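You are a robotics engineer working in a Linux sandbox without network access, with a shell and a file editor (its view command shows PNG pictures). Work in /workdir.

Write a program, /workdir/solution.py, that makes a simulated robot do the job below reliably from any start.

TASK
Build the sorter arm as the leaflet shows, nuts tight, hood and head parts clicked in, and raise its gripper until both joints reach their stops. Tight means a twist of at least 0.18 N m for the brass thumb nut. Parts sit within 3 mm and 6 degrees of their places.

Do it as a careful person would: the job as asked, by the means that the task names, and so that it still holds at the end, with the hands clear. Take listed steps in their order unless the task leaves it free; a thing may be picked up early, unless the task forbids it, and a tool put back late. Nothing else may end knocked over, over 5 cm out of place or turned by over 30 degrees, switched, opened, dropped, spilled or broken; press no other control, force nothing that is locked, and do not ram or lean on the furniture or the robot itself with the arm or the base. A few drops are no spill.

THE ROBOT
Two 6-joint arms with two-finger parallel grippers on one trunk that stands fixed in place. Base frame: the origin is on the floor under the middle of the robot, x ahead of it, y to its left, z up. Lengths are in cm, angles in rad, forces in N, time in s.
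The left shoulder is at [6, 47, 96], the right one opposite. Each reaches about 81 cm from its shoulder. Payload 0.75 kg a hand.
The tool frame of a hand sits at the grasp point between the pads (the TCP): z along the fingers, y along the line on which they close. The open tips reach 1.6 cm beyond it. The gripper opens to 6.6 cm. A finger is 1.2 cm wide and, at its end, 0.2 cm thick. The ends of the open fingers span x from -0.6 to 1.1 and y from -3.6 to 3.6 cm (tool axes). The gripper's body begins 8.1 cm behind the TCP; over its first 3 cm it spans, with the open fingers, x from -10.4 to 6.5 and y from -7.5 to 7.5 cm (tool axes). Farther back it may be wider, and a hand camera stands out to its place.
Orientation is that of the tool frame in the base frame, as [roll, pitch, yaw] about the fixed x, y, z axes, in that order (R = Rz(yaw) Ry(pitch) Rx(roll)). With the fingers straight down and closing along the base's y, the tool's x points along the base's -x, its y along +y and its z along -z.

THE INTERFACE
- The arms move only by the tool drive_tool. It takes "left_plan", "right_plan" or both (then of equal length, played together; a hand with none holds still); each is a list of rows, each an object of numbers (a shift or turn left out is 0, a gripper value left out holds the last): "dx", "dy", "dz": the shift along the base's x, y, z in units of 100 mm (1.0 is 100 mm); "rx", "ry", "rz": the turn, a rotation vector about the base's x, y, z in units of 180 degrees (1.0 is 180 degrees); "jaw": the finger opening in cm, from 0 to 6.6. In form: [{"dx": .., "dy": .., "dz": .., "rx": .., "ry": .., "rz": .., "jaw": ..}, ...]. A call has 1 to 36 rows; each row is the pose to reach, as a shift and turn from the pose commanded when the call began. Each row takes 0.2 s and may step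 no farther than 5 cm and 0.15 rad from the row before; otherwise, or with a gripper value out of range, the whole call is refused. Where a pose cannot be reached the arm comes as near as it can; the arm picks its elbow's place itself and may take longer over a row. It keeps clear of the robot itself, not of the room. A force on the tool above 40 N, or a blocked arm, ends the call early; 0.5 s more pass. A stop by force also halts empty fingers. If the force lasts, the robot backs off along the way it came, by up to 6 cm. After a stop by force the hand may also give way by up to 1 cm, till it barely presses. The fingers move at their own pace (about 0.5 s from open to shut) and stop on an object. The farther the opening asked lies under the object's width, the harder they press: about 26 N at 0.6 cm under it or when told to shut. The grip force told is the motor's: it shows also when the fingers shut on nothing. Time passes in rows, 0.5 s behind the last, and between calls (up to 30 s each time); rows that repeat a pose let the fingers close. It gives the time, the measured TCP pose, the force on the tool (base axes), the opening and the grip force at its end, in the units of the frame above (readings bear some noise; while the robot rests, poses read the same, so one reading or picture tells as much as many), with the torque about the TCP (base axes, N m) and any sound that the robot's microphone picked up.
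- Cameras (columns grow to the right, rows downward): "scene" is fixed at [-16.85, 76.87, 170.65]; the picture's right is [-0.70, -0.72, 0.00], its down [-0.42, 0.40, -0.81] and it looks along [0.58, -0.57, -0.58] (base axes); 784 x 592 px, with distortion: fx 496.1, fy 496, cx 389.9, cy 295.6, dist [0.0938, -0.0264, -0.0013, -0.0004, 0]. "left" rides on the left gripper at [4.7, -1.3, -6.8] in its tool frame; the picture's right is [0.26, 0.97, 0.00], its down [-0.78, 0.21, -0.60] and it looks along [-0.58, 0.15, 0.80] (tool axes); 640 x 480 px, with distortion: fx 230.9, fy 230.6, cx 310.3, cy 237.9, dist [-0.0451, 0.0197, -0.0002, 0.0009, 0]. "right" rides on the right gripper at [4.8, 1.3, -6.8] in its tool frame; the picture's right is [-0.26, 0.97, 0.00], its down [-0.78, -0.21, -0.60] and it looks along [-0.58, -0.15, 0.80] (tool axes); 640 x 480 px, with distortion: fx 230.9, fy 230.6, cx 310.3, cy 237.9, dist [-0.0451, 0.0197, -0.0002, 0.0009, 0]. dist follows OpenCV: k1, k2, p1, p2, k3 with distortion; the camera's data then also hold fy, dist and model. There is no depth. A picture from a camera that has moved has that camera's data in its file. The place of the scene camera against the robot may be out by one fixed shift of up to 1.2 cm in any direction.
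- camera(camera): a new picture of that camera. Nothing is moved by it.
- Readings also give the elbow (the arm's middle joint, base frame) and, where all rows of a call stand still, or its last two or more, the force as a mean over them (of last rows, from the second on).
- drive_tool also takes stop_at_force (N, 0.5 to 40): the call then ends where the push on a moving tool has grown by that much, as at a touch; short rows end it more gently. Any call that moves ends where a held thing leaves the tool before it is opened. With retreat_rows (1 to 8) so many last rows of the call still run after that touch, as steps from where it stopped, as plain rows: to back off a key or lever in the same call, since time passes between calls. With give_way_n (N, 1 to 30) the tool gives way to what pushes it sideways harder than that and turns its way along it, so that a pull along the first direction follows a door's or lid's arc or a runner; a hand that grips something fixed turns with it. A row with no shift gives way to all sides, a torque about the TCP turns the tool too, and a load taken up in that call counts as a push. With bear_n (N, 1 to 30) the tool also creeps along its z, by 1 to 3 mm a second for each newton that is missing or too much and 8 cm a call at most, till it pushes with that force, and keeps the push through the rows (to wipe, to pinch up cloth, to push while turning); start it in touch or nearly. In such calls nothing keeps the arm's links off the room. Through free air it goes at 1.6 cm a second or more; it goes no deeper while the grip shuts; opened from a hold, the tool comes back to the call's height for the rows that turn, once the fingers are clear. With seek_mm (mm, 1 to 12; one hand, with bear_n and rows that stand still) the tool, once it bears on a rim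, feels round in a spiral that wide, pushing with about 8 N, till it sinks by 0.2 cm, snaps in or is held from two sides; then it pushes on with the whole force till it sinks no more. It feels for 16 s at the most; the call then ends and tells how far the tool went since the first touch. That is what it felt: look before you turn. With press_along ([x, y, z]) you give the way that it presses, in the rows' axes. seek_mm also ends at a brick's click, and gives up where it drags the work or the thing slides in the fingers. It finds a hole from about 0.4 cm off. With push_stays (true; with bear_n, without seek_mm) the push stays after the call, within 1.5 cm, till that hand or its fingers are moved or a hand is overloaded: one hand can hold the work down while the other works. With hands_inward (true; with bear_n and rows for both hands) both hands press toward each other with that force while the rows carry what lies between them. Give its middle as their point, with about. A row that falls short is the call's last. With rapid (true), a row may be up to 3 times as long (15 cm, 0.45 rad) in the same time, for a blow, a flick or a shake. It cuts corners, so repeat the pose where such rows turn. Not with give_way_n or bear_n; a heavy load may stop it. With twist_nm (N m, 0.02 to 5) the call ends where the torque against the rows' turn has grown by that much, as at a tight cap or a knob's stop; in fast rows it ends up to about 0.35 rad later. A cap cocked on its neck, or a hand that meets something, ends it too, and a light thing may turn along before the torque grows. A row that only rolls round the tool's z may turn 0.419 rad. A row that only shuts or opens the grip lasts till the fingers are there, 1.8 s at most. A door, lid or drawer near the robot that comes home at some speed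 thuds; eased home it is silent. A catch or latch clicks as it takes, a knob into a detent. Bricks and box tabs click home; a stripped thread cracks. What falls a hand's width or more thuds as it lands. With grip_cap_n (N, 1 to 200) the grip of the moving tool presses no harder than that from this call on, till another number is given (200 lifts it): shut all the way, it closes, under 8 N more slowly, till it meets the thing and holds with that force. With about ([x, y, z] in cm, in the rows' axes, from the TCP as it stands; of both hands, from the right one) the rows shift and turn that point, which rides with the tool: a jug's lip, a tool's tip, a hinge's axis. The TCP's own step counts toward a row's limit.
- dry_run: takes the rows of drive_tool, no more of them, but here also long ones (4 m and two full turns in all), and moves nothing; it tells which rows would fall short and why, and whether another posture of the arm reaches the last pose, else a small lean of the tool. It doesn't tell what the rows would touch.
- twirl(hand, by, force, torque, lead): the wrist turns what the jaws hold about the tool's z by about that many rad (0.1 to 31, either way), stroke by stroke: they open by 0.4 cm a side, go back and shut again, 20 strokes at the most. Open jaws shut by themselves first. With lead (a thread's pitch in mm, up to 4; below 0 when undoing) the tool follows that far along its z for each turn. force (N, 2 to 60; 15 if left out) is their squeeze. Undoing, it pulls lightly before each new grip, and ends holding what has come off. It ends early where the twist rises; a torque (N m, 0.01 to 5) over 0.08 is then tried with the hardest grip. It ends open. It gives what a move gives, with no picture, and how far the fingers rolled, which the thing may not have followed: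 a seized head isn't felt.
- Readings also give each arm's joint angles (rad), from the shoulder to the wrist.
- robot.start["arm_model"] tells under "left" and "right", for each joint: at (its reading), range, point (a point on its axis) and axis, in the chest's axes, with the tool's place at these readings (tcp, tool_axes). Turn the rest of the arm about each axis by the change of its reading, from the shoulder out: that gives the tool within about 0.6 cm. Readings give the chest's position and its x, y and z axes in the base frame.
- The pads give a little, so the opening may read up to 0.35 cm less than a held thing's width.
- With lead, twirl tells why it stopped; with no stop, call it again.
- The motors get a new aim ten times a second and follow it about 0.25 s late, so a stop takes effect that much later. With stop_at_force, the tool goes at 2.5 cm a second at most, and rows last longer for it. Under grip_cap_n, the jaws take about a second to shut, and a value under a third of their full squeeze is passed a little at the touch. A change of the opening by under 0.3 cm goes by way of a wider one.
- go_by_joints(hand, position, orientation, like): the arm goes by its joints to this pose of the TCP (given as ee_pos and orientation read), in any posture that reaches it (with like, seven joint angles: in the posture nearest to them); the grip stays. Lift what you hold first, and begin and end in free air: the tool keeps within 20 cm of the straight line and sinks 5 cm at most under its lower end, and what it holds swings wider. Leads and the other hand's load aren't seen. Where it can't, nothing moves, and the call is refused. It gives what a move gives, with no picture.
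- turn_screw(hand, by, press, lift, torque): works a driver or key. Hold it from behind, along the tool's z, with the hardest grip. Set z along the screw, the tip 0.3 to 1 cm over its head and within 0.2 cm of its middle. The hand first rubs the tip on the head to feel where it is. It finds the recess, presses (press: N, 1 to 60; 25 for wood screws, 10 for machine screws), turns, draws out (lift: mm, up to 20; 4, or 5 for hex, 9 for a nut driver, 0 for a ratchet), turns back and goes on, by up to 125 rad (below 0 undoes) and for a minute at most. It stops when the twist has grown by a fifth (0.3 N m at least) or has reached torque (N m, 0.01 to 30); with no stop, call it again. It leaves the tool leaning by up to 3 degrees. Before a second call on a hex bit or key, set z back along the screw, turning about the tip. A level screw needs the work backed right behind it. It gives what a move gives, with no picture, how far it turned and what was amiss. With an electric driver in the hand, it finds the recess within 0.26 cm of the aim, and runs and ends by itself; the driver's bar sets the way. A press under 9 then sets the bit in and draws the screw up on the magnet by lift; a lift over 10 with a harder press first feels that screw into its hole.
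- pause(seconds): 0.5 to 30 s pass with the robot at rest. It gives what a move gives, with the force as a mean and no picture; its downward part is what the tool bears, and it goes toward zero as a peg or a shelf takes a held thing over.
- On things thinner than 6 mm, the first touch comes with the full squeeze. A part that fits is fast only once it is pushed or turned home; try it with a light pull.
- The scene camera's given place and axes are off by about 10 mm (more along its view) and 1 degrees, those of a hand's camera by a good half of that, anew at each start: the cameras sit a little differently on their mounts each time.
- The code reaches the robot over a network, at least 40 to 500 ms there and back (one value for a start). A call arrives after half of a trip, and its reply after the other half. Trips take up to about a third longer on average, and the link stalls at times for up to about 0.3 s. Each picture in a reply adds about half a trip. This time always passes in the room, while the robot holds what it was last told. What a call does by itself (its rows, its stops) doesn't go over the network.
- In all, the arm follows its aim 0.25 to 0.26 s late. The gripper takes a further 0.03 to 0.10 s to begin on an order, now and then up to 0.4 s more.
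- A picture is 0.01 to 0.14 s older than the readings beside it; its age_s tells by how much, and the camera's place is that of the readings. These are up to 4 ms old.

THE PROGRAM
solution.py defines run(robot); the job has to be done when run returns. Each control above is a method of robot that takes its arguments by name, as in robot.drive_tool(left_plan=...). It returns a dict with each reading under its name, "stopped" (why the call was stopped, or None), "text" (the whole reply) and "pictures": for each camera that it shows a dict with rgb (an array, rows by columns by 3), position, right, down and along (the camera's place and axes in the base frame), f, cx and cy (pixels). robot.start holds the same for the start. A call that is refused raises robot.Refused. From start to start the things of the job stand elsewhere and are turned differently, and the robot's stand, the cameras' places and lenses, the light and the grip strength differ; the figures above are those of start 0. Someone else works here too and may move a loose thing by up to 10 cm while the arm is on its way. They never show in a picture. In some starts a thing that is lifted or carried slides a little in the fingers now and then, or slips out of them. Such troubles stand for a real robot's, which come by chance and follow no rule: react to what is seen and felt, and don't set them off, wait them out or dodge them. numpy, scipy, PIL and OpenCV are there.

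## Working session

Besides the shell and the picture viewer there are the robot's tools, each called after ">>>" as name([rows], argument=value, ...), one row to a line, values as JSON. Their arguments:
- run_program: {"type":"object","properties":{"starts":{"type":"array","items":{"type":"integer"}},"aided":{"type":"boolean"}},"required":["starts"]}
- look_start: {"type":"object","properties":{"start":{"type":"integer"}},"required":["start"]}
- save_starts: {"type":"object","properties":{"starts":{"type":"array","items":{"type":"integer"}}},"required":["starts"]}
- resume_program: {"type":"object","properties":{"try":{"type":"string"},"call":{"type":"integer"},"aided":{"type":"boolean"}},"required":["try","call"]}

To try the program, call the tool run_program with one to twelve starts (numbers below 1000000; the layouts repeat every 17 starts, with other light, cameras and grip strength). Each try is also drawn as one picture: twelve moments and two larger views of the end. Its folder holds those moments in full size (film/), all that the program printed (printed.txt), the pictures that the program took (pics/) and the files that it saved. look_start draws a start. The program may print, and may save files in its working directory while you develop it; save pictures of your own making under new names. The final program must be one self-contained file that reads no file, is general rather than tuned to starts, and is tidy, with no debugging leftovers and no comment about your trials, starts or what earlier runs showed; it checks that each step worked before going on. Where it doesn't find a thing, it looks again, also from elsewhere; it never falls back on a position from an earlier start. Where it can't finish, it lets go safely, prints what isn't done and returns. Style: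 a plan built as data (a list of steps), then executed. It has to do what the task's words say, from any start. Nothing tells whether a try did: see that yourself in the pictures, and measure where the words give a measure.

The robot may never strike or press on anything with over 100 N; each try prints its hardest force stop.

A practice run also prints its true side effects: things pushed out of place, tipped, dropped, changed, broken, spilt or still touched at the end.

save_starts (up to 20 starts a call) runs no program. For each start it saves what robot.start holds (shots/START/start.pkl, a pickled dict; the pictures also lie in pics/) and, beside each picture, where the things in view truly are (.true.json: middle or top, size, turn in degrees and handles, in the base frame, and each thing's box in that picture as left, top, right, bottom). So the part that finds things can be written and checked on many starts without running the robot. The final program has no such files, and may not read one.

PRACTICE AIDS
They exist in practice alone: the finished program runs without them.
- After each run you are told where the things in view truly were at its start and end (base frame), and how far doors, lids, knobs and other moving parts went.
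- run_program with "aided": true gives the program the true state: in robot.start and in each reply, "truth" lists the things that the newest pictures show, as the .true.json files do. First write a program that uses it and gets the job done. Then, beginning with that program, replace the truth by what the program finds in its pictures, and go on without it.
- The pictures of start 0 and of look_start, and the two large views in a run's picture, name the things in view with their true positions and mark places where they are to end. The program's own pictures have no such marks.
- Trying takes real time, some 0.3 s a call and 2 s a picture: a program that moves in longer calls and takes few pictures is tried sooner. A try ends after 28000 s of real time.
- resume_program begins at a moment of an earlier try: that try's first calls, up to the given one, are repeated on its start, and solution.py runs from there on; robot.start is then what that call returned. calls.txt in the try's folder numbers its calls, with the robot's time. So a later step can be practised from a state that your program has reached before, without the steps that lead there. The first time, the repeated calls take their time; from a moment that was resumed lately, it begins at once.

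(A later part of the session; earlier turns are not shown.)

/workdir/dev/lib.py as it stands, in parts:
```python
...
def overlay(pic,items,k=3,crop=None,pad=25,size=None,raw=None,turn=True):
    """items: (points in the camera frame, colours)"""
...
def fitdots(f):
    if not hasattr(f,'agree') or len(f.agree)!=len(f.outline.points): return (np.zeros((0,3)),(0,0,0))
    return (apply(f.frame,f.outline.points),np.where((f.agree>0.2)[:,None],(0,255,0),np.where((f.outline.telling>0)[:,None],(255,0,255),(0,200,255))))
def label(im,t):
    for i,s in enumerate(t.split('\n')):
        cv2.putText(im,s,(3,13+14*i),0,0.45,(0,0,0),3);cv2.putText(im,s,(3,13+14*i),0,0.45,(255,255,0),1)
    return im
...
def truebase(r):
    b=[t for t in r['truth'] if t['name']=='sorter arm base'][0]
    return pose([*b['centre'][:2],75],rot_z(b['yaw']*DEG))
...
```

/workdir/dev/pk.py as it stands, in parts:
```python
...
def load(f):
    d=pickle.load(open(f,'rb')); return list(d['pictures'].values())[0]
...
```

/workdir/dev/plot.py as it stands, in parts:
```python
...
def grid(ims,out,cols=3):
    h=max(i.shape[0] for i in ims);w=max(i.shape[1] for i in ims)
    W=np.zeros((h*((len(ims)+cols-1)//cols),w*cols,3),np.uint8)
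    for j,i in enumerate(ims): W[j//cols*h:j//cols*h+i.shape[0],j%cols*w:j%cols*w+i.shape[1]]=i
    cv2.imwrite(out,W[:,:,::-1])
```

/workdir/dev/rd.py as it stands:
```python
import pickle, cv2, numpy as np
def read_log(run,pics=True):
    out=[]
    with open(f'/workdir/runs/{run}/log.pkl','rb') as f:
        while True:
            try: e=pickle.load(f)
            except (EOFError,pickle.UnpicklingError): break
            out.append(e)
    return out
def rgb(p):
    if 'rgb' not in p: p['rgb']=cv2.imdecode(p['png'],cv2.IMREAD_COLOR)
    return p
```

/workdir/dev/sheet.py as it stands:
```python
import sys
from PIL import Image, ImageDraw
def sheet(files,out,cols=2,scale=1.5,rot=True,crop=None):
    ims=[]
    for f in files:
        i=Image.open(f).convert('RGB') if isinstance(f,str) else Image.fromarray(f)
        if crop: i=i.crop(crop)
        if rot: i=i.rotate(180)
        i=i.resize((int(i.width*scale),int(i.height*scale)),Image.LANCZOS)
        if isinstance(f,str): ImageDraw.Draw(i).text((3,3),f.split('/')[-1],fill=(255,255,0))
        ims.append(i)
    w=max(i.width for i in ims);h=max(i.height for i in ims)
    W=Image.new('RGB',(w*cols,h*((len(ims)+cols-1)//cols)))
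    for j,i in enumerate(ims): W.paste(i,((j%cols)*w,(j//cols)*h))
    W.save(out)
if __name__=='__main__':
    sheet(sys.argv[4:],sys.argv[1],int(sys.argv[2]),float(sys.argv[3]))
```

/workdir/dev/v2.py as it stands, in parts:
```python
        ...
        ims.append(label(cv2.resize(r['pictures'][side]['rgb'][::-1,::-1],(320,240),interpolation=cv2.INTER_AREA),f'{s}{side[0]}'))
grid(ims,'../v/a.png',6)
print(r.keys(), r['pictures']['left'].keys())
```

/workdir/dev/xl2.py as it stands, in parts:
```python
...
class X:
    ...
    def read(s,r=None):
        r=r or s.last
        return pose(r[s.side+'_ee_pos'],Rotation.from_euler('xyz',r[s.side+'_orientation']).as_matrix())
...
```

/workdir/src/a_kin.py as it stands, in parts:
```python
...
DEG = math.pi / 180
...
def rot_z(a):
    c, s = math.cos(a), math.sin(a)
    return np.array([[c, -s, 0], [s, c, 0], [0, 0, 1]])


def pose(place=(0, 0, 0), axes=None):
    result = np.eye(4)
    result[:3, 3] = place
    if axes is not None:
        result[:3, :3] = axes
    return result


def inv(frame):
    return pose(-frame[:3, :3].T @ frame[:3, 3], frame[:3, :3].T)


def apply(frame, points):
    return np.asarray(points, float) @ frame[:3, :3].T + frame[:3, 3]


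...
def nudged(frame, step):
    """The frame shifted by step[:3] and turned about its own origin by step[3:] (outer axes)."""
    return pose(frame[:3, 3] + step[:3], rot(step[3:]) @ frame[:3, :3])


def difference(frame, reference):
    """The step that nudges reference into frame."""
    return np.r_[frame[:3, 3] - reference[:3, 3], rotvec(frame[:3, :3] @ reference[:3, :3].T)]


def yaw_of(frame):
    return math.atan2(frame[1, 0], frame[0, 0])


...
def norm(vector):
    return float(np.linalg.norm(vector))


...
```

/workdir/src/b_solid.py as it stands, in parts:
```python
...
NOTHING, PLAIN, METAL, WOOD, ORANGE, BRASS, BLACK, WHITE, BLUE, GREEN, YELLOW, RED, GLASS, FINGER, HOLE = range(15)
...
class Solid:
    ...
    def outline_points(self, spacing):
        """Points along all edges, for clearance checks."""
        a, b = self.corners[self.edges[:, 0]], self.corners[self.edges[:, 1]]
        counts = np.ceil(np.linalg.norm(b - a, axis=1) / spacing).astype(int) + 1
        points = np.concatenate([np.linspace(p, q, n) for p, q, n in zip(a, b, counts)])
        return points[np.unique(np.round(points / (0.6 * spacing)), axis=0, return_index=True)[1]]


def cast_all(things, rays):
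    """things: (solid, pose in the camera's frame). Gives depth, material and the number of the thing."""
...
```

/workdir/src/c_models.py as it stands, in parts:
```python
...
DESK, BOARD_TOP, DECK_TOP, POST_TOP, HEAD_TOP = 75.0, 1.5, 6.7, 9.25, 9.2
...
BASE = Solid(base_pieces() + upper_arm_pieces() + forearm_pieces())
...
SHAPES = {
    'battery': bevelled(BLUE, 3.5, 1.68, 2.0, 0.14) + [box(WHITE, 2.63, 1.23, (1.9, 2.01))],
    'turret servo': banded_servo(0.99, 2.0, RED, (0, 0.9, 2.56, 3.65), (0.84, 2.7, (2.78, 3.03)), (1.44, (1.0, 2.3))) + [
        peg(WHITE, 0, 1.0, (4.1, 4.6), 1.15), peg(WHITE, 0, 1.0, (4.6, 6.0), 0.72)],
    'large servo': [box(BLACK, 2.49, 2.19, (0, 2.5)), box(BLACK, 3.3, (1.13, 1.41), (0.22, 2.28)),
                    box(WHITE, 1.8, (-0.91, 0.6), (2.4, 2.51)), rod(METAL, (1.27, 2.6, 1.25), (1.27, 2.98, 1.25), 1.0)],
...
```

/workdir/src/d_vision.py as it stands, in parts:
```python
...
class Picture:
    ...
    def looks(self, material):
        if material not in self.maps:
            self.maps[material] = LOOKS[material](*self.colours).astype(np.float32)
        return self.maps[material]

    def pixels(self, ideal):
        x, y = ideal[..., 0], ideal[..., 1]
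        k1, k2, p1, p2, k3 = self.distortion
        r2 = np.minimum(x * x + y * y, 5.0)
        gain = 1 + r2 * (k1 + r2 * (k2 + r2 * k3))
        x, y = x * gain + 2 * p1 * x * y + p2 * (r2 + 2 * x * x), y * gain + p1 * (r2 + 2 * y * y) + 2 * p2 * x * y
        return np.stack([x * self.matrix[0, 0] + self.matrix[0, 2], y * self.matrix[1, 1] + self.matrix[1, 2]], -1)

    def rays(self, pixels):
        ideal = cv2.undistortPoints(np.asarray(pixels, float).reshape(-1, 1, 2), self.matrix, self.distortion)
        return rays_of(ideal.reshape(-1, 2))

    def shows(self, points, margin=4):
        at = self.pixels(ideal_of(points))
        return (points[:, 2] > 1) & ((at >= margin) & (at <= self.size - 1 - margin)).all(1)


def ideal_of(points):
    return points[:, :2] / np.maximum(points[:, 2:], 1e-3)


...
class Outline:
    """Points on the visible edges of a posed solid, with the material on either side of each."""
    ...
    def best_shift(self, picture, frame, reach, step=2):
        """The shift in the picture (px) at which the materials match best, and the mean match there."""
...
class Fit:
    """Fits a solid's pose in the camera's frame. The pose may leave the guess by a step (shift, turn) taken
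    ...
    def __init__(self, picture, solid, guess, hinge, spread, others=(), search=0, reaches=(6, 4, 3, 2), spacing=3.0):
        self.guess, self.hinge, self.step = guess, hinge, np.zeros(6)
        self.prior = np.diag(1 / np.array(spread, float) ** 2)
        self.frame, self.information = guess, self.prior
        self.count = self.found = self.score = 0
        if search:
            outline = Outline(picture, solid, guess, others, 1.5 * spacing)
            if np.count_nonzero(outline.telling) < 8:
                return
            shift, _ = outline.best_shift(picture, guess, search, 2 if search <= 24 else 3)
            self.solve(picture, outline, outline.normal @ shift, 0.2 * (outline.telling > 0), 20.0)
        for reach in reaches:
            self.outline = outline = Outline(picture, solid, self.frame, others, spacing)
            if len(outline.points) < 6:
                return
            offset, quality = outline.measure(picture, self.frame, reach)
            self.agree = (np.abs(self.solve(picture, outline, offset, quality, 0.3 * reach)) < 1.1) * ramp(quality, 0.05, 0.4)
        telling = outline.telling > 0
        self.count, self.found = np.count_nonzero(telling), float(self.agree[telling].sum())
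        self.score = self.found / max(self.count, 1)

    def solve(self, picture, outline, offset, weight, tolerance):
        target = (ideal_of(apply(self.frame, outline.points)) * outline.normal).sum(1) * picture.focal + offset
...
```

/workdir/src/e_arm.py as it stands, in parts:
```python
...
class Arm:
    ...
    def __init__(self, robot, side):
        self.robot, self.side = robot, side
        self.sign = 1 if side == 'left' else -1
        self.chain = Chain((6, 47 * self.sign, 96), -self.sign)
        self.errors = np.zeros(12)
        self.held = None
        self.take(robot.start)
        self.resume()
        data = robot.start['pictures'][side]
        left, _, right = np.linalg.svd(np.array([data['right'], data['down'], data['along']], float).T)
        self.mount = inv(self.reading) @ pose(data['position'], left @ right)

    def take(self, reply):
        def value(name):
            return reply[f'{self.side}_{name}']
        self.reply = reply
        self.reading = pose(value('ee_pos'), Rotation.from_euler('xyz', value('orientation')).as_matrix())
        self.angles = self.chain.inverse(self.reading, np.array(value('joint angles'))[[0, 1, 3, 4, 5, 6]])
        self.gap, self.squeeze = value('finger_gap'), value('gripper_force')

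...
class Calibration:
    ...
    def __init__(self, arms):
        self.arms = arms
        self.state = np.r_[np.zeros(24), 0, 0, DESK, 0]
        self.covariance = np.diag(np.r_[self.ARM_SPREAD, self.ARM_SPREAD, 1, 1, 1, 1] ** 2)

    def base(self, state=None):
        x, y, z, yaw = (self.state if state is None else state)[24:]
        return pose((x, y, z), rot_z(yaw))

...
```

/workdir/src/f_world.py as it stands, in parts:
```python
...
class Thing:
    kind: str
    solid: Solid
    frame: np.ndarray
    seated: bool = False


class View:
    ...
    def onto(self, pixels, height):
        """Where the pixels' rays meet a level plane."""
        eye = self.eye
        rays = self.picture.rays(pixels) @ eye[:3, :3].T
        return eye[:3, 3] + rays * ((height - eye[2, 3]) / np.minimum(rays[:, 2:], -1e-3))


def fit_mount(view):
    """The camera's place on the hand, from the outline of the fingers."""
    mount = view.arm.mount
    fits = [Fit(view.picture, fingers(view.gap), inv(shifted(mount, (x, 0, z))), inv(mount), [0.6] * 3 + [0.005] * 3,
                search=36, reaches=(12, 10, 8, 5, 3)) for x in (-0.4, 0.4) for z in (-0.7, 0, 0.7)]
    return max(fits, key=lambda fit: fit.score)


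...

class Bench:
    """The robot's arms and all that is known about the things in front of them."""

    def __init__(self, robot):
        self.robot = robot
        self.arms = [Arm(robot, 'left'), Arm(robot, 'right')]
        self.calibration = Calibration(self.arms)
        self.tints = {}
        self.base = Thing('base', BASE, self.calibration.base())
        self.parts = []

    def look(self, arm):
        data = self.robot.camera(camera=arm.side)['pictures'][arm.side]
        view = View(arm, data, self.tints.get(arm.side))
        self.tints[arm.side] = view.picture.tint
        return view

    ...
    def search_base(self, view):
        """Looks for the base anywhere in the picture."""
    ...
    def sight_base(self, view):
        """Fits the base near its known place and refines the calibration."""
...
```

```bash
cd /workdir/dev && cat >> lib.py <<'E'
NAMES={'large servo':'large servo','servo strap':'strap','turret servo':'turret servo','servo board':'servo board','battery pack':'battery','brass thumb nut':'thumb nut','board hood':'hood','wrist servo':'wrist servo','wrist camera':'wrist camera','claw gripper':'claw'}
CENTRE={'large servo':(0,.35,1.25),'strap':(0,0,.3),'thumb nut':(0,0,.7),'turret servo':(0,0,3),'wrist servo':(0,0,1.6),'servo board':(0,0,.8),'battery':(0,0,1),'hood':(0,0,1.5),'wrist camera':(.3,0,2.2),'claw':(2.3,0,1.1)}
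def truth_parts(things):
    return [(NAMES[t['name']],pose(t['centre'],rot_z(t['yaw']*DEG))@pose(-np.array(CENTRE[NAMES[t['name']]])),t.get('tilt',0)) for t in things if t['name'] in NAMES]
def layout(n):
    out=[]
    for c in ('scene','left','right'):
        for t in json.load(open(f'/workdir/shots/{n%17}/pics/000_{c}.true.json'))['things']:
            if not any(u['name']==t['name'] and norm(np.subtract(u['centre'],t['centre']))<0.5 for u in out): out.append(t)
    return out
class Replay:
    def __init__(s,L): s.start=L[0]['r']; s.next=None
    def camera(s,camera): return s.next
def replay_survey(run):
    L=read_log(run); R=Replay(L); b=Bench(R); views=[]; known=False
    for e in L[1:]:
        if e['name']!='camera':
            for a in b.arms: a.take(e['r'])
            continue
        s=e['kw']['camera']; a=b.arms[s=='right']; withrgb(e['r']['pictures'][s]); R.next=e['r']; v=b.look(a)
        if e['tag']=='first':
            a.mount=inv(fit_mount(v).frame); f=(known and b.sight_base(v)) or b.search_base(v); known=known or bool(f)
        else: f=b.sight_base(v)
        v.fit=f; views.append(v)
    return b,views
E
cat > t2.py <<'E'
from lib import *
b,views=replay_survey('009_start18')
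ims=[overlay(v.picture,[fitdots(v.fit)] if v.fit else [],k=0.75) for v in views]
grid(ims,'../v/a.png',4)
for n in range(17,26):
    b,views=replay_survey(f'009_start{n}'); t=[t for t in layout(n) if t['name']=='sorter arm base'][0]
    s=b.calibration.state; print(n,s[24:26]-t['centre'][:2],round(s[26],2),round(s[27]/DEG-t['yaw'],2),s[:6]/DEG,s[6:12],s[12:18]/DEG,s[18:24])
E
python t2.py
```

```text
17 [0.23 0.02] 75.39 0.36 [ 0.15 -0.14  0.39 -1.68 -0.5   2.32] [ 0.1  -0.23  0.05 -0.11 -0.01 -0.  ] [ 1.11  0.37 -0.27 -3.7  -1.36 -1.4 ] [-0.11  0.22 -0.15 -0.11 -0.03  0.02]
18 [ 0.78 -0.14] 75.42 0.16 [-0.93 -0.03 -0.25  2.21 -1.28  0.39] [ 0.09  0.09 -0.02 -0.05 -0.03  0.  ] [-0.15  0.26 -0.43 -0.41 -2.14 -0.59] [-0.09 -0.1  -0.08 -0.11 -0.02  0.01]
19 [0.78 0.61] 75.4 0.48 [ 0.8   0.18  0.02 -4.33 -1.92  0.31] [-0.27  0.06  0.01 -0.04 -0.02 -0.01] [-1.56 -0.21 -0.29  4.74 -1.76  0.02] [ 0.27 -0.06 -0.11 -0.08  0.02  0.01]
20 [0.01 0.04] 75.41 0.43 [-0.8  -0.03 -0.01  0.95  1.49 -1.62] [ 0.12 -0.05  0.05 -0.14 -0.02  0.01] [ 0.18  0.03 -0.2  -1.52 -0.36 -1.  ] [-0.12  0.04 -0.15 -0.16 -0.04  0.03]
21 [-0.09 -0.05] 75.41 0.01 [-0.72 -0.1   0.28  2.58 -0.43  1.79] [-0.02  0.25  0.04 -0.08 -0.01 -0.01] [-0.91 -0.15  0.21  1.65  0.32  1.66] [ 0.03 -0.25 -0.14 -0.13 -0.06  0.02]
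22 [-0.08  0.21] 75.44 0.53 [ 0.54  0.04  0.14 -3.39  1.35  0.69] [ 0.04 -0.27  0.01 -0.06 -0.   -0.  ] [ 0.92 -0.21  0.08 -3.12 -0.72 -5.39] [-0.05  0.26 -0.12 -0.1   0.    0.01]
23 [0.47 0.41] 75.56 0.77 [-0.19 -0.25  0.34 -1.66 -0.28 -0.08] [ 0.05 -0.08  0.16 -0.12 -0.05 -0.01] [ 0.23 -0.43 -0.37 -0.43 -2.28  2.16] [-0.05  0.08 -0.3  -0.09 -0.01  0.03]
24 [0.13 0.21] 75.37 0.47 [ 0.15  0.39  0.04 -2.17  0.83 -0.39] [ 0.14 -0.22  0.05 -0.08  0.03 -0.  ] [ 1.37  0.19 -0.07 -4.35 -1.62 -1.04] [-0.14  0.22 -0.14 -0.09 -0.03  0.02]
25 [ 0.24 -0.32] 75.57 -0.16 [-0.17 -0.21 -0.18  0.94 -0.59  0.28] [-0.13  0.03  0.09 -0.09 -0.02  0.  ] [-1.3  -0.39 -0.44  1.48  1.92  0.16] [ 0.13 -0.03 -0.23 -0.08 -0.01  0.03]
```

View /workdir/v/a.png

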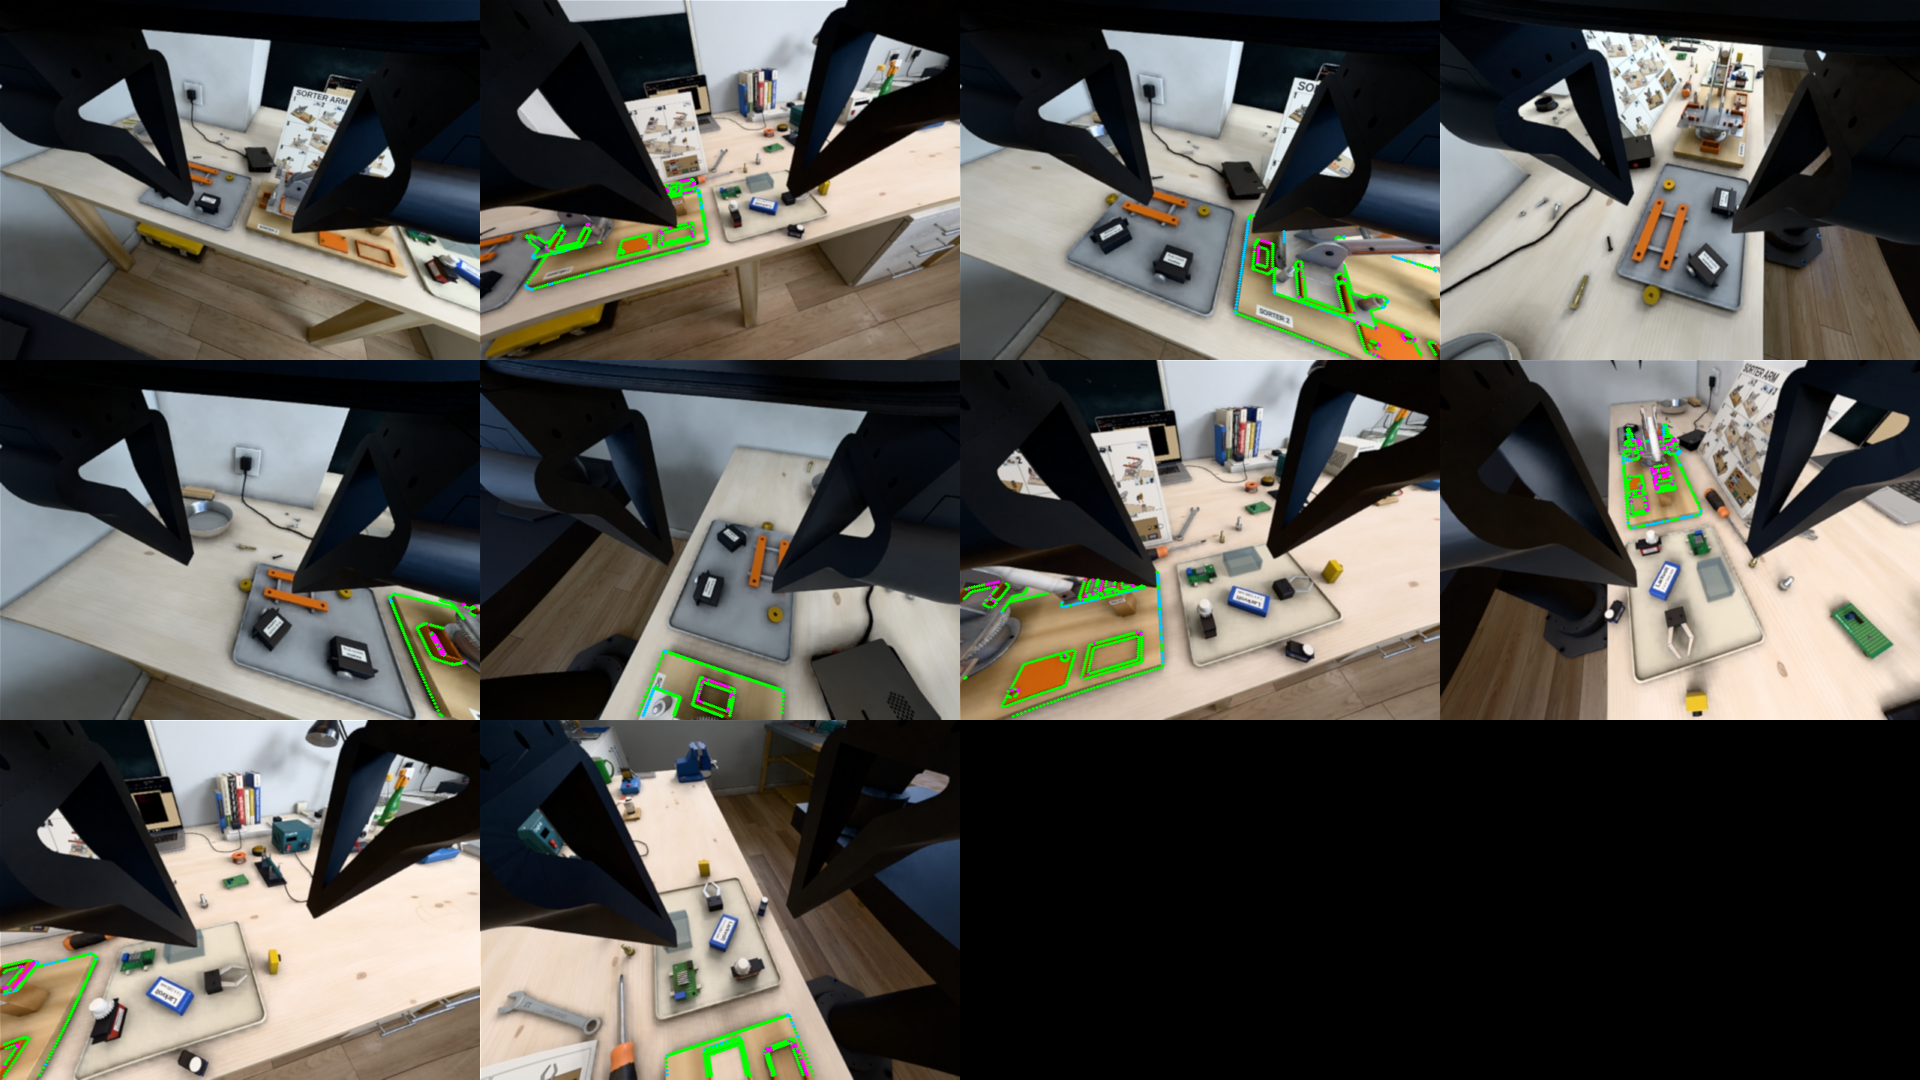

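```bash
cd /workdir && python - <<'E'
p='src/d_vision.py'; s=open(p).read()
s=s.replace('''        self.count = self.found = self.score = 0
''','''        self.count = self.found = self.score = self.merit = 0
''').replace('''        self.score = self.found / max(self.count, 1)
''','''        self.score = self.found / max(self.count, 1)
        self.merit = (self.found + self.agree[~telling].sum()) / max(self.count + 0.6 * np.count_nonzero(~telling), 1)
''')
open(p,'w').write(s)
p='src/e_arm.py'; s=open(p).read()
s=s.replace("        self.errors = np.zeros(12)\n","        self.errors = -0.45 * np.eye(12)[8]\n").replace("self.state = np.r_[np.zeros(24), 0, 0, DESK, 0]","self.state = np.r_[arms[0].errors, arms[1].errors, 0, 0, DESK, 0]")
open(p,'w').write(s)
E
cat >> src/c_models.py <<'E'


@dataclass(frozen=True)
class Grip:
    """Where a part may be pinched: the closing line's yaw (degrees), the width there and spots for the fingertips."""
    yaws: tuple
    width: float
    spots: tuple
    lean: int = 45
    cost: float = 0.0


class Kind:
    """A kind of part. It looks and fits the same after 1 / folds of a turn; it is spotted by its colour."""

    def __init__(self, name, colour, folds, grips, number=1):
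        self.name, self.colour, self.folds, self.grips, self.number = name, colour, folds, grips, number
        self.solid = Solid(SHAPES[name])
        self.points = self.solid.outline_points(0.6)
        self.core = self.solid.middles[self.solid.materials == colour][0]
        self.radius = float(np.linalg.norm(self.points - self.core, axis=1).max())


KINDS = {kind.name: kind for kind in (
    Kind('battery', BLUE, 2, [Grip((90,), 3.36, ((0, 0, 1.0),))]),
    Kind('turret servo', BLACK, 1, [Grip((0, 45, 90, 135), 1.44, ((0, 1.0, 4.8),))]),
    Kind('large servo', BLACK, 1, [Grip((0,), 4.98, ((0, -0.3, 1.4), (0, -1.2, 1.4)))], number=2),
    Kind('strap', ORANGE, 2, [Grip((90,), 1.78, ((0, 0, 0.08),), lean=30)], number=2),
    Kind('thumb nut', BRASS, 36, [Grip((0,), 2.6, ((0, 0, 0.4),), lean=12)], number=2),
    Kind('servo board', GREEN, 1, [Grip((0,), 1.8, ((0, 0, 0.5),)), Grip((90,), 1.58, ((0, 0, 0.5),))]),
    Kind('hood', GLASS, 2, [Grip((90,), 4.8, tuple((x, 0, z) for x in (0, -2.2, 2.2) for z in (1.4, 2.2)))]),
    Kind('wrist servo', BLACK, 1, [Grip((0,), 1.5, ((0, 0, 1.2),)), Grip((90,), 3.6, ((0, 0, 1.4),), cost=1.0)]),
    Kind('wrist camera', YELLOW, 1, [Grip((90,), 2.56, ((0, 0, 2.4),))]),
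    Kind('claw', BLACK, 1, [Grip((90,), 3.08, ((0, 0, 0.9),))]))}
E
cat > src/f2_parts.py <<'E'
E
rm src/f2_parts.py
python - <<'E'
p='/workdir/src/f_world.py'; s=open(p).read()
s=s.replace('''    kind: str
    solid: Solid
    frame: np.ndarray
    seated: bool = False
''','''    solid: Solid
    frame: np.ndarray
    kind: Kind = None
    seated: bool = False
''').replace("Thing('base', BASE, self.calibration.base())","Thing(BASE, self.calibration.base())")
s=s.replace('''class Bench:''','''def blobs(view, colour, blockers):
    """Middle (px) and area (px) of each patch of that colour which the known things don't explain."""
    look = cv2.GaussianBlur(view.picture.looks(colour), (0, 0), 1.0)
    mask = cv2.morphologyEx((look > 0.5).astype(np.uint8), cv2.MORPH_OPEN, np.ones((3, 3), np.uint8))
    rows, columns = np.nonzero(mask[::2, ::2])
    if len(rows):
        known = np.zeros(mask[::2, ::2].shape, np.uint8)
        known[rows, columns] = cast_all(blockers, view.picture.rays(2 * np.c_[columns, rows]))[2] >= 0
        mask[cv2.dilate(cv2.resize(known, mask.shape[::-1], interpolation=cv2.INTER_NEAREST), np.ones((7, 7), np.uint8)) > 0] = 0
    mask = cv2.morphologyEx(mask, cv2.MORPH_CLOSE, np.ones((5, 5), np.uint8))
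    _, _, stats, middles = cv2.connectedComponentsWithStats(mask)
    return [(middle, stat[4]) for middle, stat in zip(middles[1:], stats[1:]) if stat[4] >= 20]


def fit_loose(view, kind, frame, blockers, spread, search=0, reaches=(4, 3, 2)):
    """Fits a part that lies about; spread is along and about the desk's axes. Gives the fit and the part's pose."""
    eye = view.eye
    hinge = inv(eye) @ pose(apply(frame, kind.core))
    distance = norm(hinge[:3, 3])
    fit = Fit(view.picture, kind.solid, inv(eye) @ frame, hinge, spread, blockers, search, reaches, min(3.0, max(1.5, 45 / distance)))
    return fit, eye @ fit.frame


def turn_fits(view, kind, pixel, floor, blockers, keep=3):
    """The best fits of a part that stands upright on the floor behind that pixel, turned in any way."""
    eye, trials = view.eye, []
    place = view.onto(pixel, floor + kind.core[2])[0]
    distance = norm(place - eye[:3, 3])
    search = int(min(24, 300 / distance))
    for yaw in np.arange(0, 360 / kind.folds, 15) * DEG:
        frame = pose(place, rot_z(yaw)) @ pose(-kind.core)
        outline = Outline(view.picture, kind.solid, inv(eye) @ frame, blockers, 110 / distance)
        if np.count_nonzero(outline.telling) > 8:
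            trials.append((outline.best_shift(view.picture, inv(eye) @ frame, search)[1], frame))
    trials.sort(key=lambda trial: -trial[0])
    return [fit_loose(view, kind, frame, blockers, [2, 2, 0.4, 0.04, 0.04, 0.3], search, (4, 3, 3, 2)) for _, frame in trials[:keep]]


class Bench:''')
s+='''
    def near(self, view, place, radius, things):
        """The things that may hide something at that place."""
        eye = view.eye[:3, 3]
        line = np.linspace(eye, place, 12)
        return [thing for thing in things if thing.solid.distance(apply(inv(thing.frame), line), radius + 2).min() < radius + 2]

    def spots(self, views, colour, known):
        """Patches of a colour within the working area, grouped by place: lists of (area, view, pixel)."""
        groups = []
        for view in views:
            for pixel, area in blobs(view, colour, view.blockers(known)):
                place = view.onto(pixel, self.base.frame[2, 3] + 1.8)[0]
                ahead, aside = np.abs(place - self.base.frame[:3, 3])[:2]
                size = area * (norm(place - view.eye[:3, 3]) / view.picture.focal) ** 2
                if ahead < 21 and aside < 70 and 0.8 < size < 70:
                    group = next((group for middle, group in groups if norm(middle - place) < 2.0), None)
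                    if group is None:
                        groups.append((place, group := []))
                    group.append((area, view, pixel))
        return [(place, sorted(group, key=lambda spot: -spot[0])) for place, group in groups]

    def weigh(self, views, kind, frame, known):
        """How well a part at that pose agrees with all the views, and the pose refined by them."""
        merits, weights, steps = [0.3], [25.0], [np.zeros(6)]
        for view in views:
            core = apply(frame, kind.core)
            if view.picture.shows(apply(inv(view.eye), core[None]))[0] and norm(core - view.eye[:3, 3]) < 48:
                blockers = view.blockers(self.near(view, core, kind.radius, known))
                fit, found = fit_loose(view, kind, frame, blockers, [0.3, 0.3, 0.3, 0.04, 0.04, 0.05], 4, (3, 2))
                merits.append(fit.merit)
                weights.append(fit.count)
                steps.append(difference(found, frame))
        step = np.average(steps, axis=0, weights=np.array(weights) * np.array(merits) ** 3)
        return np.average(merits, weights=weights), nudged(frame, step)

    def candidates(self, views, kinds, known):
        """Each way to read a patch in the views as one of these kinds of part: (merit, part), the best first."""
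        found = []
        for colour in {kind.colour for kind in kinds}:
            for place, group in self.spots(views, colour, known):
                for kind in (kind for kind in kinds if kind.colour == colour):
                    fits = [each for _, view, pixel in group[:2] for each in turn_fits(
                        view, kind, pixel, self.base.frame[2, 3] + 0.4, view.blockers(self.near(view, place, kind.radius, known)))]
                    tried = []
                    for fit, frame in sorted(fits, key=lambda each: -each[0].merit)[:4]:
                        if fit.merit > 0.35 and all(norm(difference(frame, other) * (1, 1, 1, 3, 3, 3)) > 0.7 for other in tried):
                            tried.append(frame)
                            merit, frame = self.weigh(views, kind, frame, known)
                            found.append((merit, Thing(kind.solid, frame, kind)))
        return sorted(found, key=lambda each: -each[0])
'''
open(p,'w').write(s)
E
cd dev && cat > t3.py <<'E'
from lib import *
def yawerr(a,b,k):
    p=360/k.folds; return (math.degrees(yaw_of(a)-yaw_of(b))+p/2)%p-p/2
for n in map(int,sys.argv[2:]):
    b,views=replay_survey(f'{sys.argv[1]}_start{n}'); t0=time.time()
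    C=b.candidates(views,list(KINDS.values()),[b.base]); T=truth_parts(layout(n)); print(n,f'{time.time()-t0:.0f}s',len(C),end=': ')
    used=set()
    for name,fr,tilt in T:
        k=KINDS[name]; c=apply(fr,k.core)
        here=[(i,m,p) for i,(m,p) in enumerate(C) if norm((apply(p.frame,p.kind.core)-c)[:2])<2.5]; used|={i for i,_,_ in here}
        ok=[(m,p) for i,m,p in here if p.kind is k and abs(yawerr(p.frame,fr,k))<20 and norm((apply(p.frame,k.core)-c)[:2])<1.5]
        bad=[(m,p) for i,m,p in here if not any(p is q for _,q in ok)]
        s=f'{name[:2]+name[-2:]} '+(f'{ok[0][0]*100:.0f}' if ok else 'MISS')
        if bad and (not ok or bad[0][0]>ok[0][0]-0.1): s+=f'(!{bad[0][1].kind.name[:2]+bad[0][1].kind.name[-2:]} {bad[0][0]*100:.0f} {yawerr(bad[0][1].frame,fr,k):.0f})'
        print(s,end=', ')
    print('FALSE',[(p.kind.name,round(float(m),2),np.round(p.frame[:2,3]).tolist()) for i,(m,p) in enumerate(C) if i not in used][:3])
E
python t3.py 009 17 18 19 20 21 22 23 24 25
```

```text
17 16s 96: lavo 78, stap 77, lavo 82, stap 76, tuvo 75, serd 67, bary 89, thut 53, thut 71, hood 94, wrvo 66, wrra 80, claw 81, FALSE [('large servo', 0.51, [65.0, -4.0]), ('strap', 0.5, [59.0, 52.0]), ('strap', 0.43, [59.0, 54.0])]
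18 15s 104: lavo 88, stap 72, lavo 86, stap 73, tuvo 68, serd 67, bary 89, thut 57, hood 94, wrvo 73, wrra 60, claw 79, FALSE [('strap', 0.51, [60.0, 47.0]), ('strap', 0.45, [60.0, 48.0]), ('thumb nut', 0.44, [55.0, 55.0])]
19 12s 74: lavo 89, stap 71, lavo 89, stap 60, tuvo 56(!tuvo 48 178), serd 65, bary 72, thut 57, thut 56, hood 91, wrvo 50, wrra 61(!wrra 52 -165), claw 75, FALSE [('claw', 0.4, [61.0, -18.0]), ('claw', 0.35, [61.0, -20.0]), ('claw', 0.33, [62.0, 20.0])]
20 13s 90: lavo 81, stap 73, lavo 88, stap 75, tuvo 72, serd 50, bary 88, thut 23, thut 46, hood 94, wrvo 46, wrra 72, claw 71, FALSE [('claw', 0.37, [61.0, -11.0]), ('battery', 0.35, [40.0, -26.0]), ('claw', 0.3, [60.0, -8.0])]
21 13s 84: lavo 84, stap 78, lavo 83, stap 77, tuvo 76, serd 74, bary 83, thut 44, thut 50, hood 79, wrvo 65, claw 76, FALSE [('wrist camera', 0.61, [47.0, -46.0]), ('strap', 0.54, [48.0, 45.0]), ('wrist camera', 0.42, [46.0, -46.0])]
22 15s 102: lavo 82, stap 74, lavo 88, stap 79, tuvo 76, serd 68, bary 83, thut 57, thut 38, hood 96, wrvo 68, wrra 70, claw 76, FALSE [('claw', 0.44, [66.0, -16.0]), ('large servo', 0.38, [67.0, -15.0]), ('large servo', 0.35, [67.0, -15.0])]
23 18s 94: lavo 85, stap 72, lavo 81, stap 75, tuvo 76, serd 57, bary 88, thut 47, thut 49, hood 94, wrvo 74, wrra 57, claw 71, FALSE [('claw', 0.35, [56.0, -6.0]), ('claw', 0.34, [56.0, -5.0]), ('hood', 0.32, [45.0, 34.0])]
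24 15s 98: lavo 83, stap 79, lavo 85, stap 76, tuvo 73, serd 62, bary 87, thut 62, thut 63, hood 90, wrvo 68, wrra MISS(!wrra 51 177), claw 75, FALSE [('claw', 0.39, [55.0, -8.0]), ('claw', 0.39, [55.0, -8.0]), ('claw', 0.39, [56.0, -10.0])]
25 17s 96: lavo 82, stap 76, lavo 79, stap 78, tuvo 77, serd 73, bary 89, thut 42, thut 45, hood 93, wrvo 74, wrra 78, claw 65, FALSE [('hood', 0.52, [68.0, -8.0]), ('wrist camera', 0.45, [26.0, 8.0]), ('claw', 0.45, [61.0, -6.0])]
```

```bash
cd /workdir/dev && cat > mklay.py <<'E'
from lib import *
try: lay=pickle.load(open('layouts.pkl','rb'))
except: lay={}
for d in sorted(glob.glob('../runs/009_*')+glob.glob('../runs/010_*')):
    n=int(d.split('start')[1])%17; out=[]
    for e in read_log(d.split('/')[-1]):
        for t in e['r'].get('truth',[]):
            if not any(u['name']==t['name'] and norm(np.subtract(u['centre'],t['centre']))<1.5 for u in out): out.append(t)
    lay[n]=out; print(n,len(out),end='; ')
pickle.dump(lay,open('layouts.pkl','wb'))
E
python mklay.py; python - <<'E'
p='lib.py'; s=open(p).read()
s=s.replace("def layout(n):\n","def layout(n):\n    lay=pickle.load(open('/workdir/dev/layouts.pkl','rb'))\n    if n%17 in lay: return lay[n%17]\n")
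open(p,'w').write(s)
E
cat > t4.py <<'E'
from lib import *
ims=[]
for n,name in [(20,'thumb nut'),(22,'thumb nut'),(24,'wrist camera'),(19,'wrist camera'),(20,'wrist servo'),(19,'turret servo')]:
    b,views=replay_survey(f'009_start{n}'); k=KINDS[name]
    for nm,fr,tilt in truth_parts(layout(n)):
        if nm!=name: continue
        row=[]
        for v in views:
            c=apply(fr,k.core)
            if v.picture.shows(apply(inv(v.eye),c[None]))[0] and norm(c-v.eye[:3,3])<48:
                f,_=fit_loose(v,k,fr,v.blockers([b.base]),[.6,.6,.3,.1,.1,.05],8,(4,3,2))
                if f.count<8: continue
                p=v.picture.pixels(ideal_of(apply(f.frame,k.core[None])))[0]; h=(k.radius+1)*231/norm(c-v.eye[:3,3])*1.1
                lk=np.repeat(255*v.picture.looks(k.colour)[...,None],3,2)
                row.append((f.count,[label(overlay(v.picture,[fitdots(f)],crop=(*(p-h),*(p+h)),size=200),f'{n} {f.merit:.2f} {f.count} t{tilt}'),overlay(v.picture,[],crop=(*(p-h),*(p+h)),size=200,raw=lk)]))
        row.sort(key=lambda r:-r[0]); r=[i for _,x in row[:4] for i in x]; ims+=r+[np.zeros((200,200,3),'u1')]*(8-len(r))
grid(ims,'../v/a.png',8)
E
python t4.py
```

```text
0 19; 1 19; 2 18; 3 19; 4 18; 5 19; 6 19; 7 18; 8 19; 
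```

View /workdir/v/a.png

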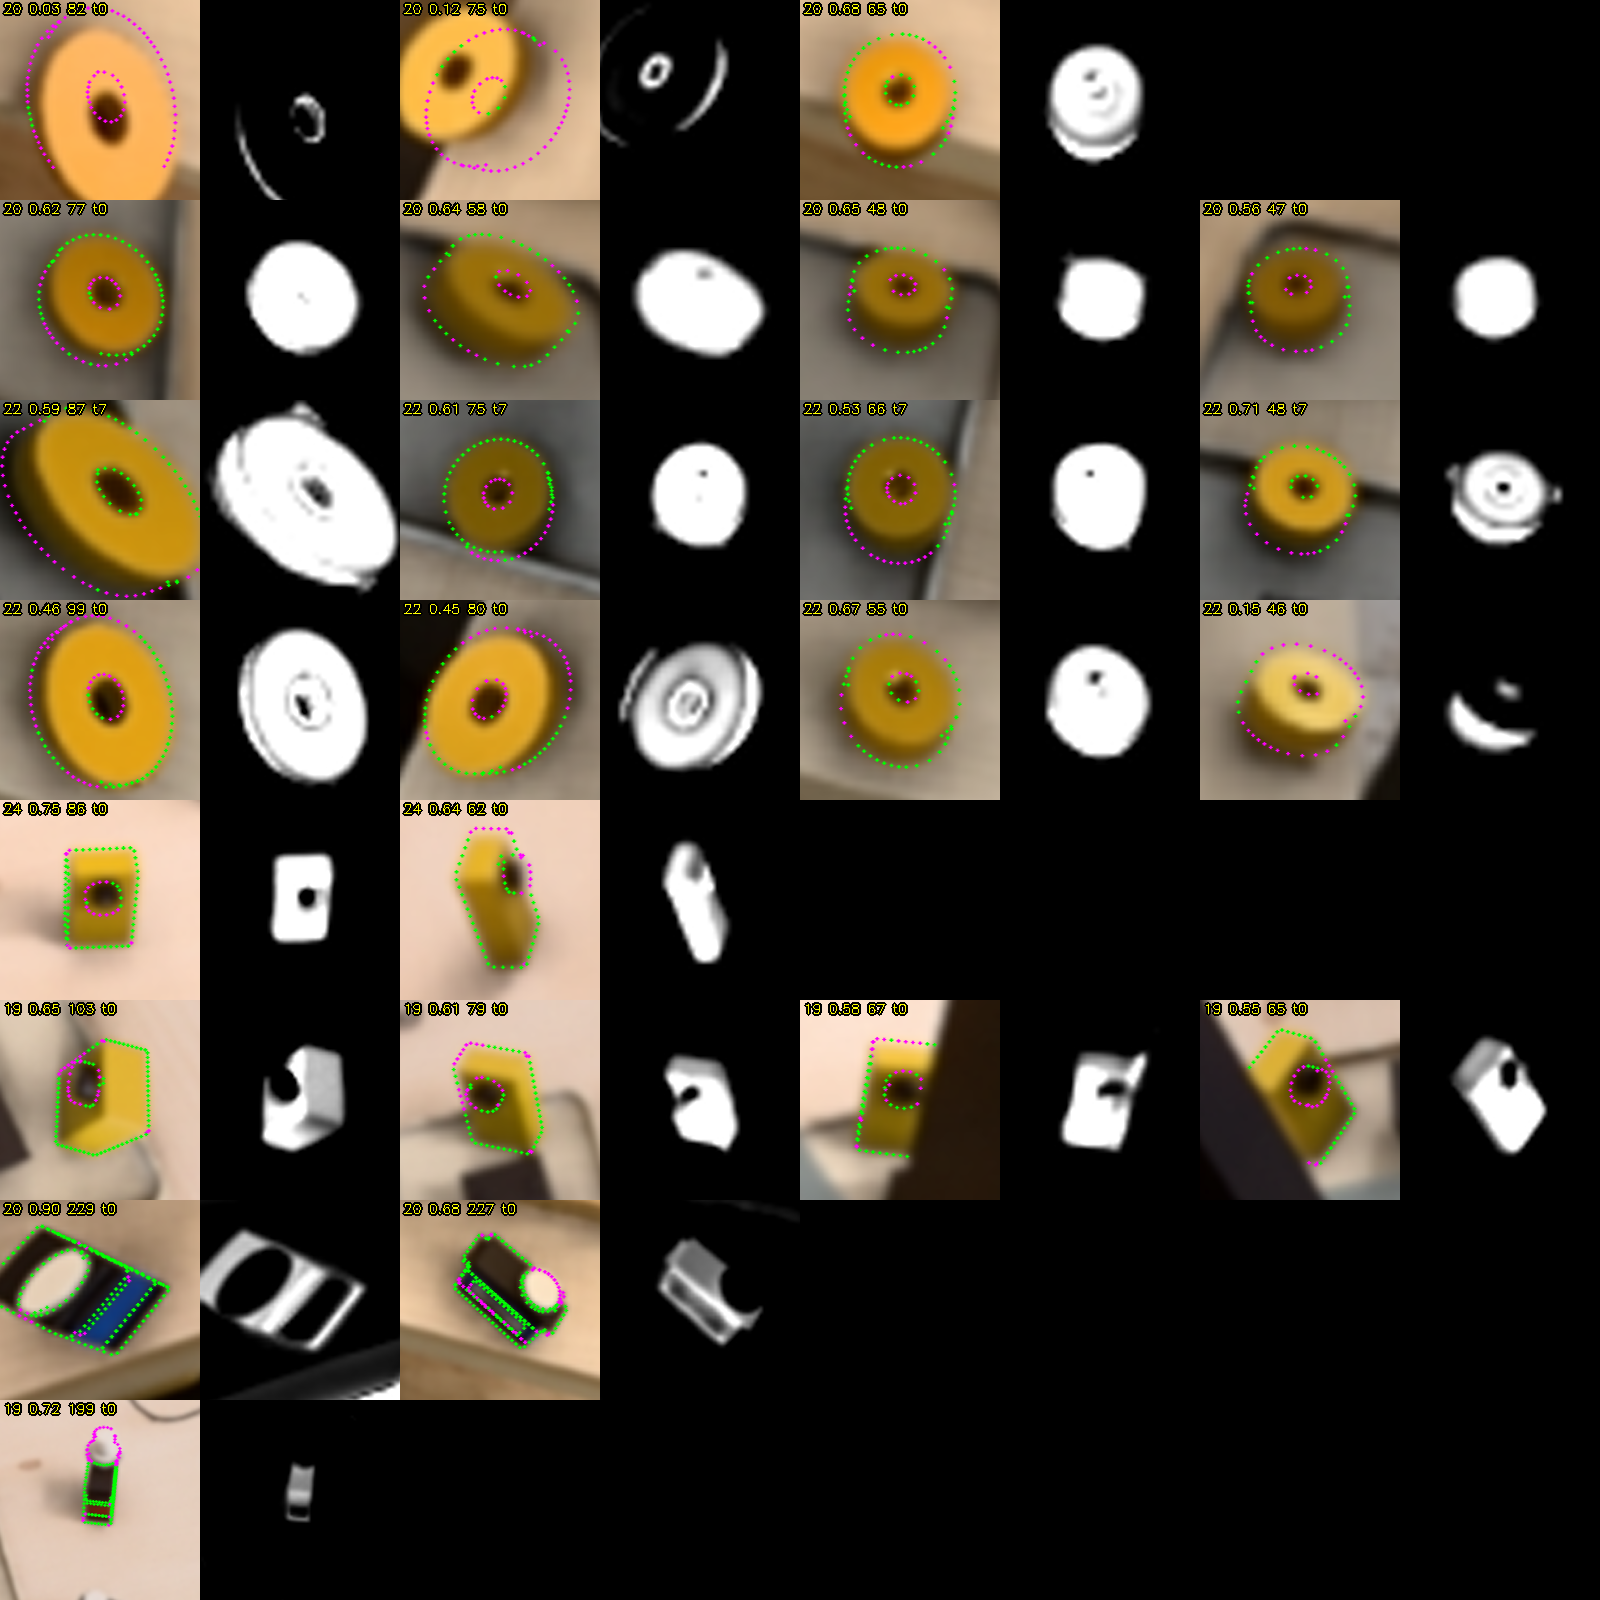

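```bash
cd /workdir/dev && cat > t5.py <<'E'
from lib import *
import collections
S=collections.defaultdict(list)
MN='NOTHING PLAIN METAL WOOD ORANGE BRASS BLACK WHITE BLUE GREEN YELLOW RED GLASS FINGER HOLE'.split()
for n in range(17,26):
    b,views=replay_survey(f'009_start{n}')
    for v in views:
        things=[];names=[]
        if v.fit: things.append((BASE,v.fit.frame)); names.append('base')
        for nm,fr,tilt in truth_parts(layout(n)):
            k=KINDS[nm]; c=apply(fr,k.core)
            if v.picture.shows(apply(inv(v.eye),c[None]))[0] and norm(c-v.eye[:3,3])<45:
                f,_=fit_loose(v,k,fr,v.blockers([b.base]),[.6,.6,.3,.1,.1,.05],8,(4,3,2))
                if f.count<8: continue
                things.append((k.solid,f.frame if f.merit>.4 else inv(v.eye)@fr)); names.append(nm)
        yy,xx=np.mgrid[0:480:2,0:640:2]
        d,m,w=cast_all(things+v.blockers(),v.picture.rays(np.c_[xx.ravel(),yy.ravel()]))
        code=(w*20+m).reshape(yy.shape).astype('f4'); same=cv2.erode(code,np.ones((3,3)))==cv2.dilate(code,np.ones((3,3)))
        C=np.stack([c[::2,::2] for c in v.picture.colours],-1)
        for cd in np.unique(code[same]):
            i,mm=divmod(int(cd),20)
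            if 0<=i<len(names): S[names[i],MN[mm]].append(np.median(C[same&(code==cd)],0))
for k in sorted(S):
    a=np.array(S[k]); print(k,len(a),*[np.percentile(a[:,j],[2,15,50,85,98]) for j in range(3)])
pickle.dump(dict(S),open('colours.pkl','wb'))
a=np.array(S['thumb nut','BRASS']); print(a[np.argsort(a[:,1])[:8]])
E
python t5.py
```

```text
('base', 'BRASS') 22 [0.36 0.38 0.42 0.45 0.49] [1.46 1.54 1.65 1.82 1.9 ] [0.45 0.49 0.54 0.59 0.64]
('base', 'METAL') 85 [-0.05 -0.02  0.02  0.07  0.19] [-0.09 -0.06 -0.04  0.    0.04] [0.43 0.5  0.58 0.84 1.11]
('base', 'ORANGE') 85 [0.56 0.6  0.64 0.68 0.84] [0.68 1.   1.35 1.68 1.78] [0.31 0.47 0.87 1.   1.2 ]
('base', 'PLAIN') 57 [-0.06 -0.04 -0.    0.05  0.08] [-0.14 -0.1  -0.06  0.05  0.14] [0.33 0.37 0.5  0.76 0.91]
('base', 'WOOD') 85 [0.1  0.11 0.13 0.15 0.18] [0.2  0.22 0.26 0.31 0.4 ] [0.57 0.71 0.76 0.88 0.95]
('battery', 'BLUE') 39 [-0.86 -0.65 -0.52 -0.42 -0.35] [-0.8  -0.77 -0.72 -0.67 -0.65] [0.38 0.51 0.68 0.78 0.86]
('battery', 'WHITE') 39 [-0.07 -0.06 -0.06 -0.04 -0.04] [-0.08 -0.07 -0.06 -0.06 -0.04] [0.89 0.91 0.93 0.97 1.05]
('claw', 'BLACK') 32 [-0.11 -0.08  0.02  0.11  0.14] [-0.16 -0.15 -0.12  0.    0.12] [0.13 0.16 0.19 0.27 0.37]
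('claw', 'METAL') 29 [-0.07 -0.05 -0.02  0.    0.02] [-0.09 -0.07 -0.04 -0.02  0.01] [0.7  0.73 0.81 0.93 1.03]
('hood', 'GLASS') 35 [-0.14 -0.12 -0.1  -0.1  -0.08] [-0.06 -0.05 -0.05 -0.04 -0.03] [0.54 0.56 0.6  0.66 0.69]
('large servo', 'BLACK') 81 [-0.23 -0.11 -0.01  0.09  0.14] [-0.26 -0.21 -0.12  0.    0.08] [0.09 0.12 0.17 0.25 0.33]
('large servo', 'METAL') 33 [-0.11 -0.1  -0.07 -0.04 -0.02] [-0.13 -0.12 -0.11 -0.07 -0.05] [0.41 0.51 0.6  0.68 0.77]
('large servo', 'WHITE') 81 [-0.07 -0.06 -0.05 -0.04 -0.02] [-0.07 -0.06 -0.06 -0.05 -0.04] [0.88 0.92 0.98 1.05 1.08]
('servo board', 'BLACK') 26 [-0.24 -0.19 -0.03  0.06  0.1 ] [-0.17 -0.12 -0.02  0.09  0.16] [0.09 0.11 0.2  0.28 0.54]
('servo board', 'BLUE') 35 [-1.19 -0.92 -0.72 -0.45 -0.29] [-0.81 -0.78 -0.75 -0.71 -0.33] [0.5  0.62 0.72 0.79 0.87]
('servo board', 'GREEN') 37 [-1.59 -1.39 -1.16 -0.56 -0.12] [0.1  0.49 0.61 0.7  0.76] [0.31 0.4  0.44 0.49 0.61]
('servo board', 'METAL') 36 [-0.15 -0.11 -0.07 -0.02  0.  ] [-0.12 -0.07 -0.03  0.    0.04] [0.35 0.42 0.5  0.59 0.68]
('strap', 'HOLE') 2 [0.85 0.88 0.98 1.08 1.11] [0.14 0.15 0.15 0.16 0.16] [0.11 0.11 0.11 0.11 0.11]
('strap', 'ORANGE') 72 [0.59 0.61 0.62 0.65 0.66] [1.02 1.21 1.45 1.64 1.71] [0.95 0.98 1.01 1.06 1.1 ]
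('thumb nut', 'BRASS') 77 [0.14 0.17 0.2  0.24 0.3 ] [0.78 1.32 1.6  1.78 1.94] [0.59 0.65 0.73 1.03 1.33]
('thumb nut', 'HOLE') 7 [0.25 0.3  0.36 0.47 0.5 ] [0.64 1.03 1.35 1.86 1.92] [0.25 0.27 0.35 0.45 0.92]
('turret servo', 'BLACK') 39 [-0.14 -0.04  0.04  0.13  0.19] [-0.2  -0.15 -0.1   0.11  0.15] [0.08 0.12 0.16 0.22 0.29]
('turret servo', 'METAL') 6 [-0.07 -0.07 -0.06 -0.03 -0.01] [-0.08 -0.08 -0.07 -0.06 -0.05] [0.61 0.71 0.78 0.88 0.92]
('turret servo', 'RED') 9 [0.95 0.98 1.11 1.21 1.24] [0.15 0.16 0.23 0.35 0.41] [0.47 0.51 0.63 0.68 0.78]
('turret servo', 'WHITE') 39 [-0.07 -0.05 -0.05 -0.03 -0.01] [-0.07 -0.06 -0.05 -0.03 -0.01] [0.75 0.89 0.95 1.02 1.07]
('wrist camera', 'BLACK') 11 [-0.05  0.03  0.11  0.3   0.34] [-0.12  0.    0.26  0.77  0.96] [0.13 0.15 0.18 0.23 0.26]
('wrist camera', 'YELLOW') 29 [0.1  0.11 0.12 0.16 0.18] [1.06 1.23 1.6  1.84 1.91] [0.48 0.51 0.7  0.98 1.03]
('wrist servo', 'BLACK') 30 [-0.12 -0.04  0.04  0.09  0.14] [-0.2  -0.14 -0.09  0.05  0.13] [0.08 0.13 0.19 0.27 0.33]
('wrist servo', 'BLUE') 1 [-0.65 -0.65 -0.65 -0.65 -0.65] [-0.79 -0.79 -0.79 -0.79 -0.79] [0.54 0.54 0.54 0.54 0.54]
('wrist servo', 'METAL') 1 [-0.07 -0.07 -0.07 -0.07 -0.07] [-0.09 -0.09 -0.09 -0.09 -0.09] [0.68 0.68 0.68 0.68 0.68]
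('wrist servo', 'WHITE') 29 [-0.06 -0.06 -0.04 -0.03 -0.02] [-0.07 -0.06 -0.05 -0.04 -0.03] [0.96 1.   1.03 1.09 1.21]
[[0.2  0.44 1.25]
 [0.16 0.66 1.42]
 [0.13 0.89 0.8 ]
 [0.16 0.96 1.13]
 [0.2  0.97 1.07]
 [0.31 1.07 1.06]
 [0.15 1.14 0.66]
 [0.15 1.17 0.59]]
```

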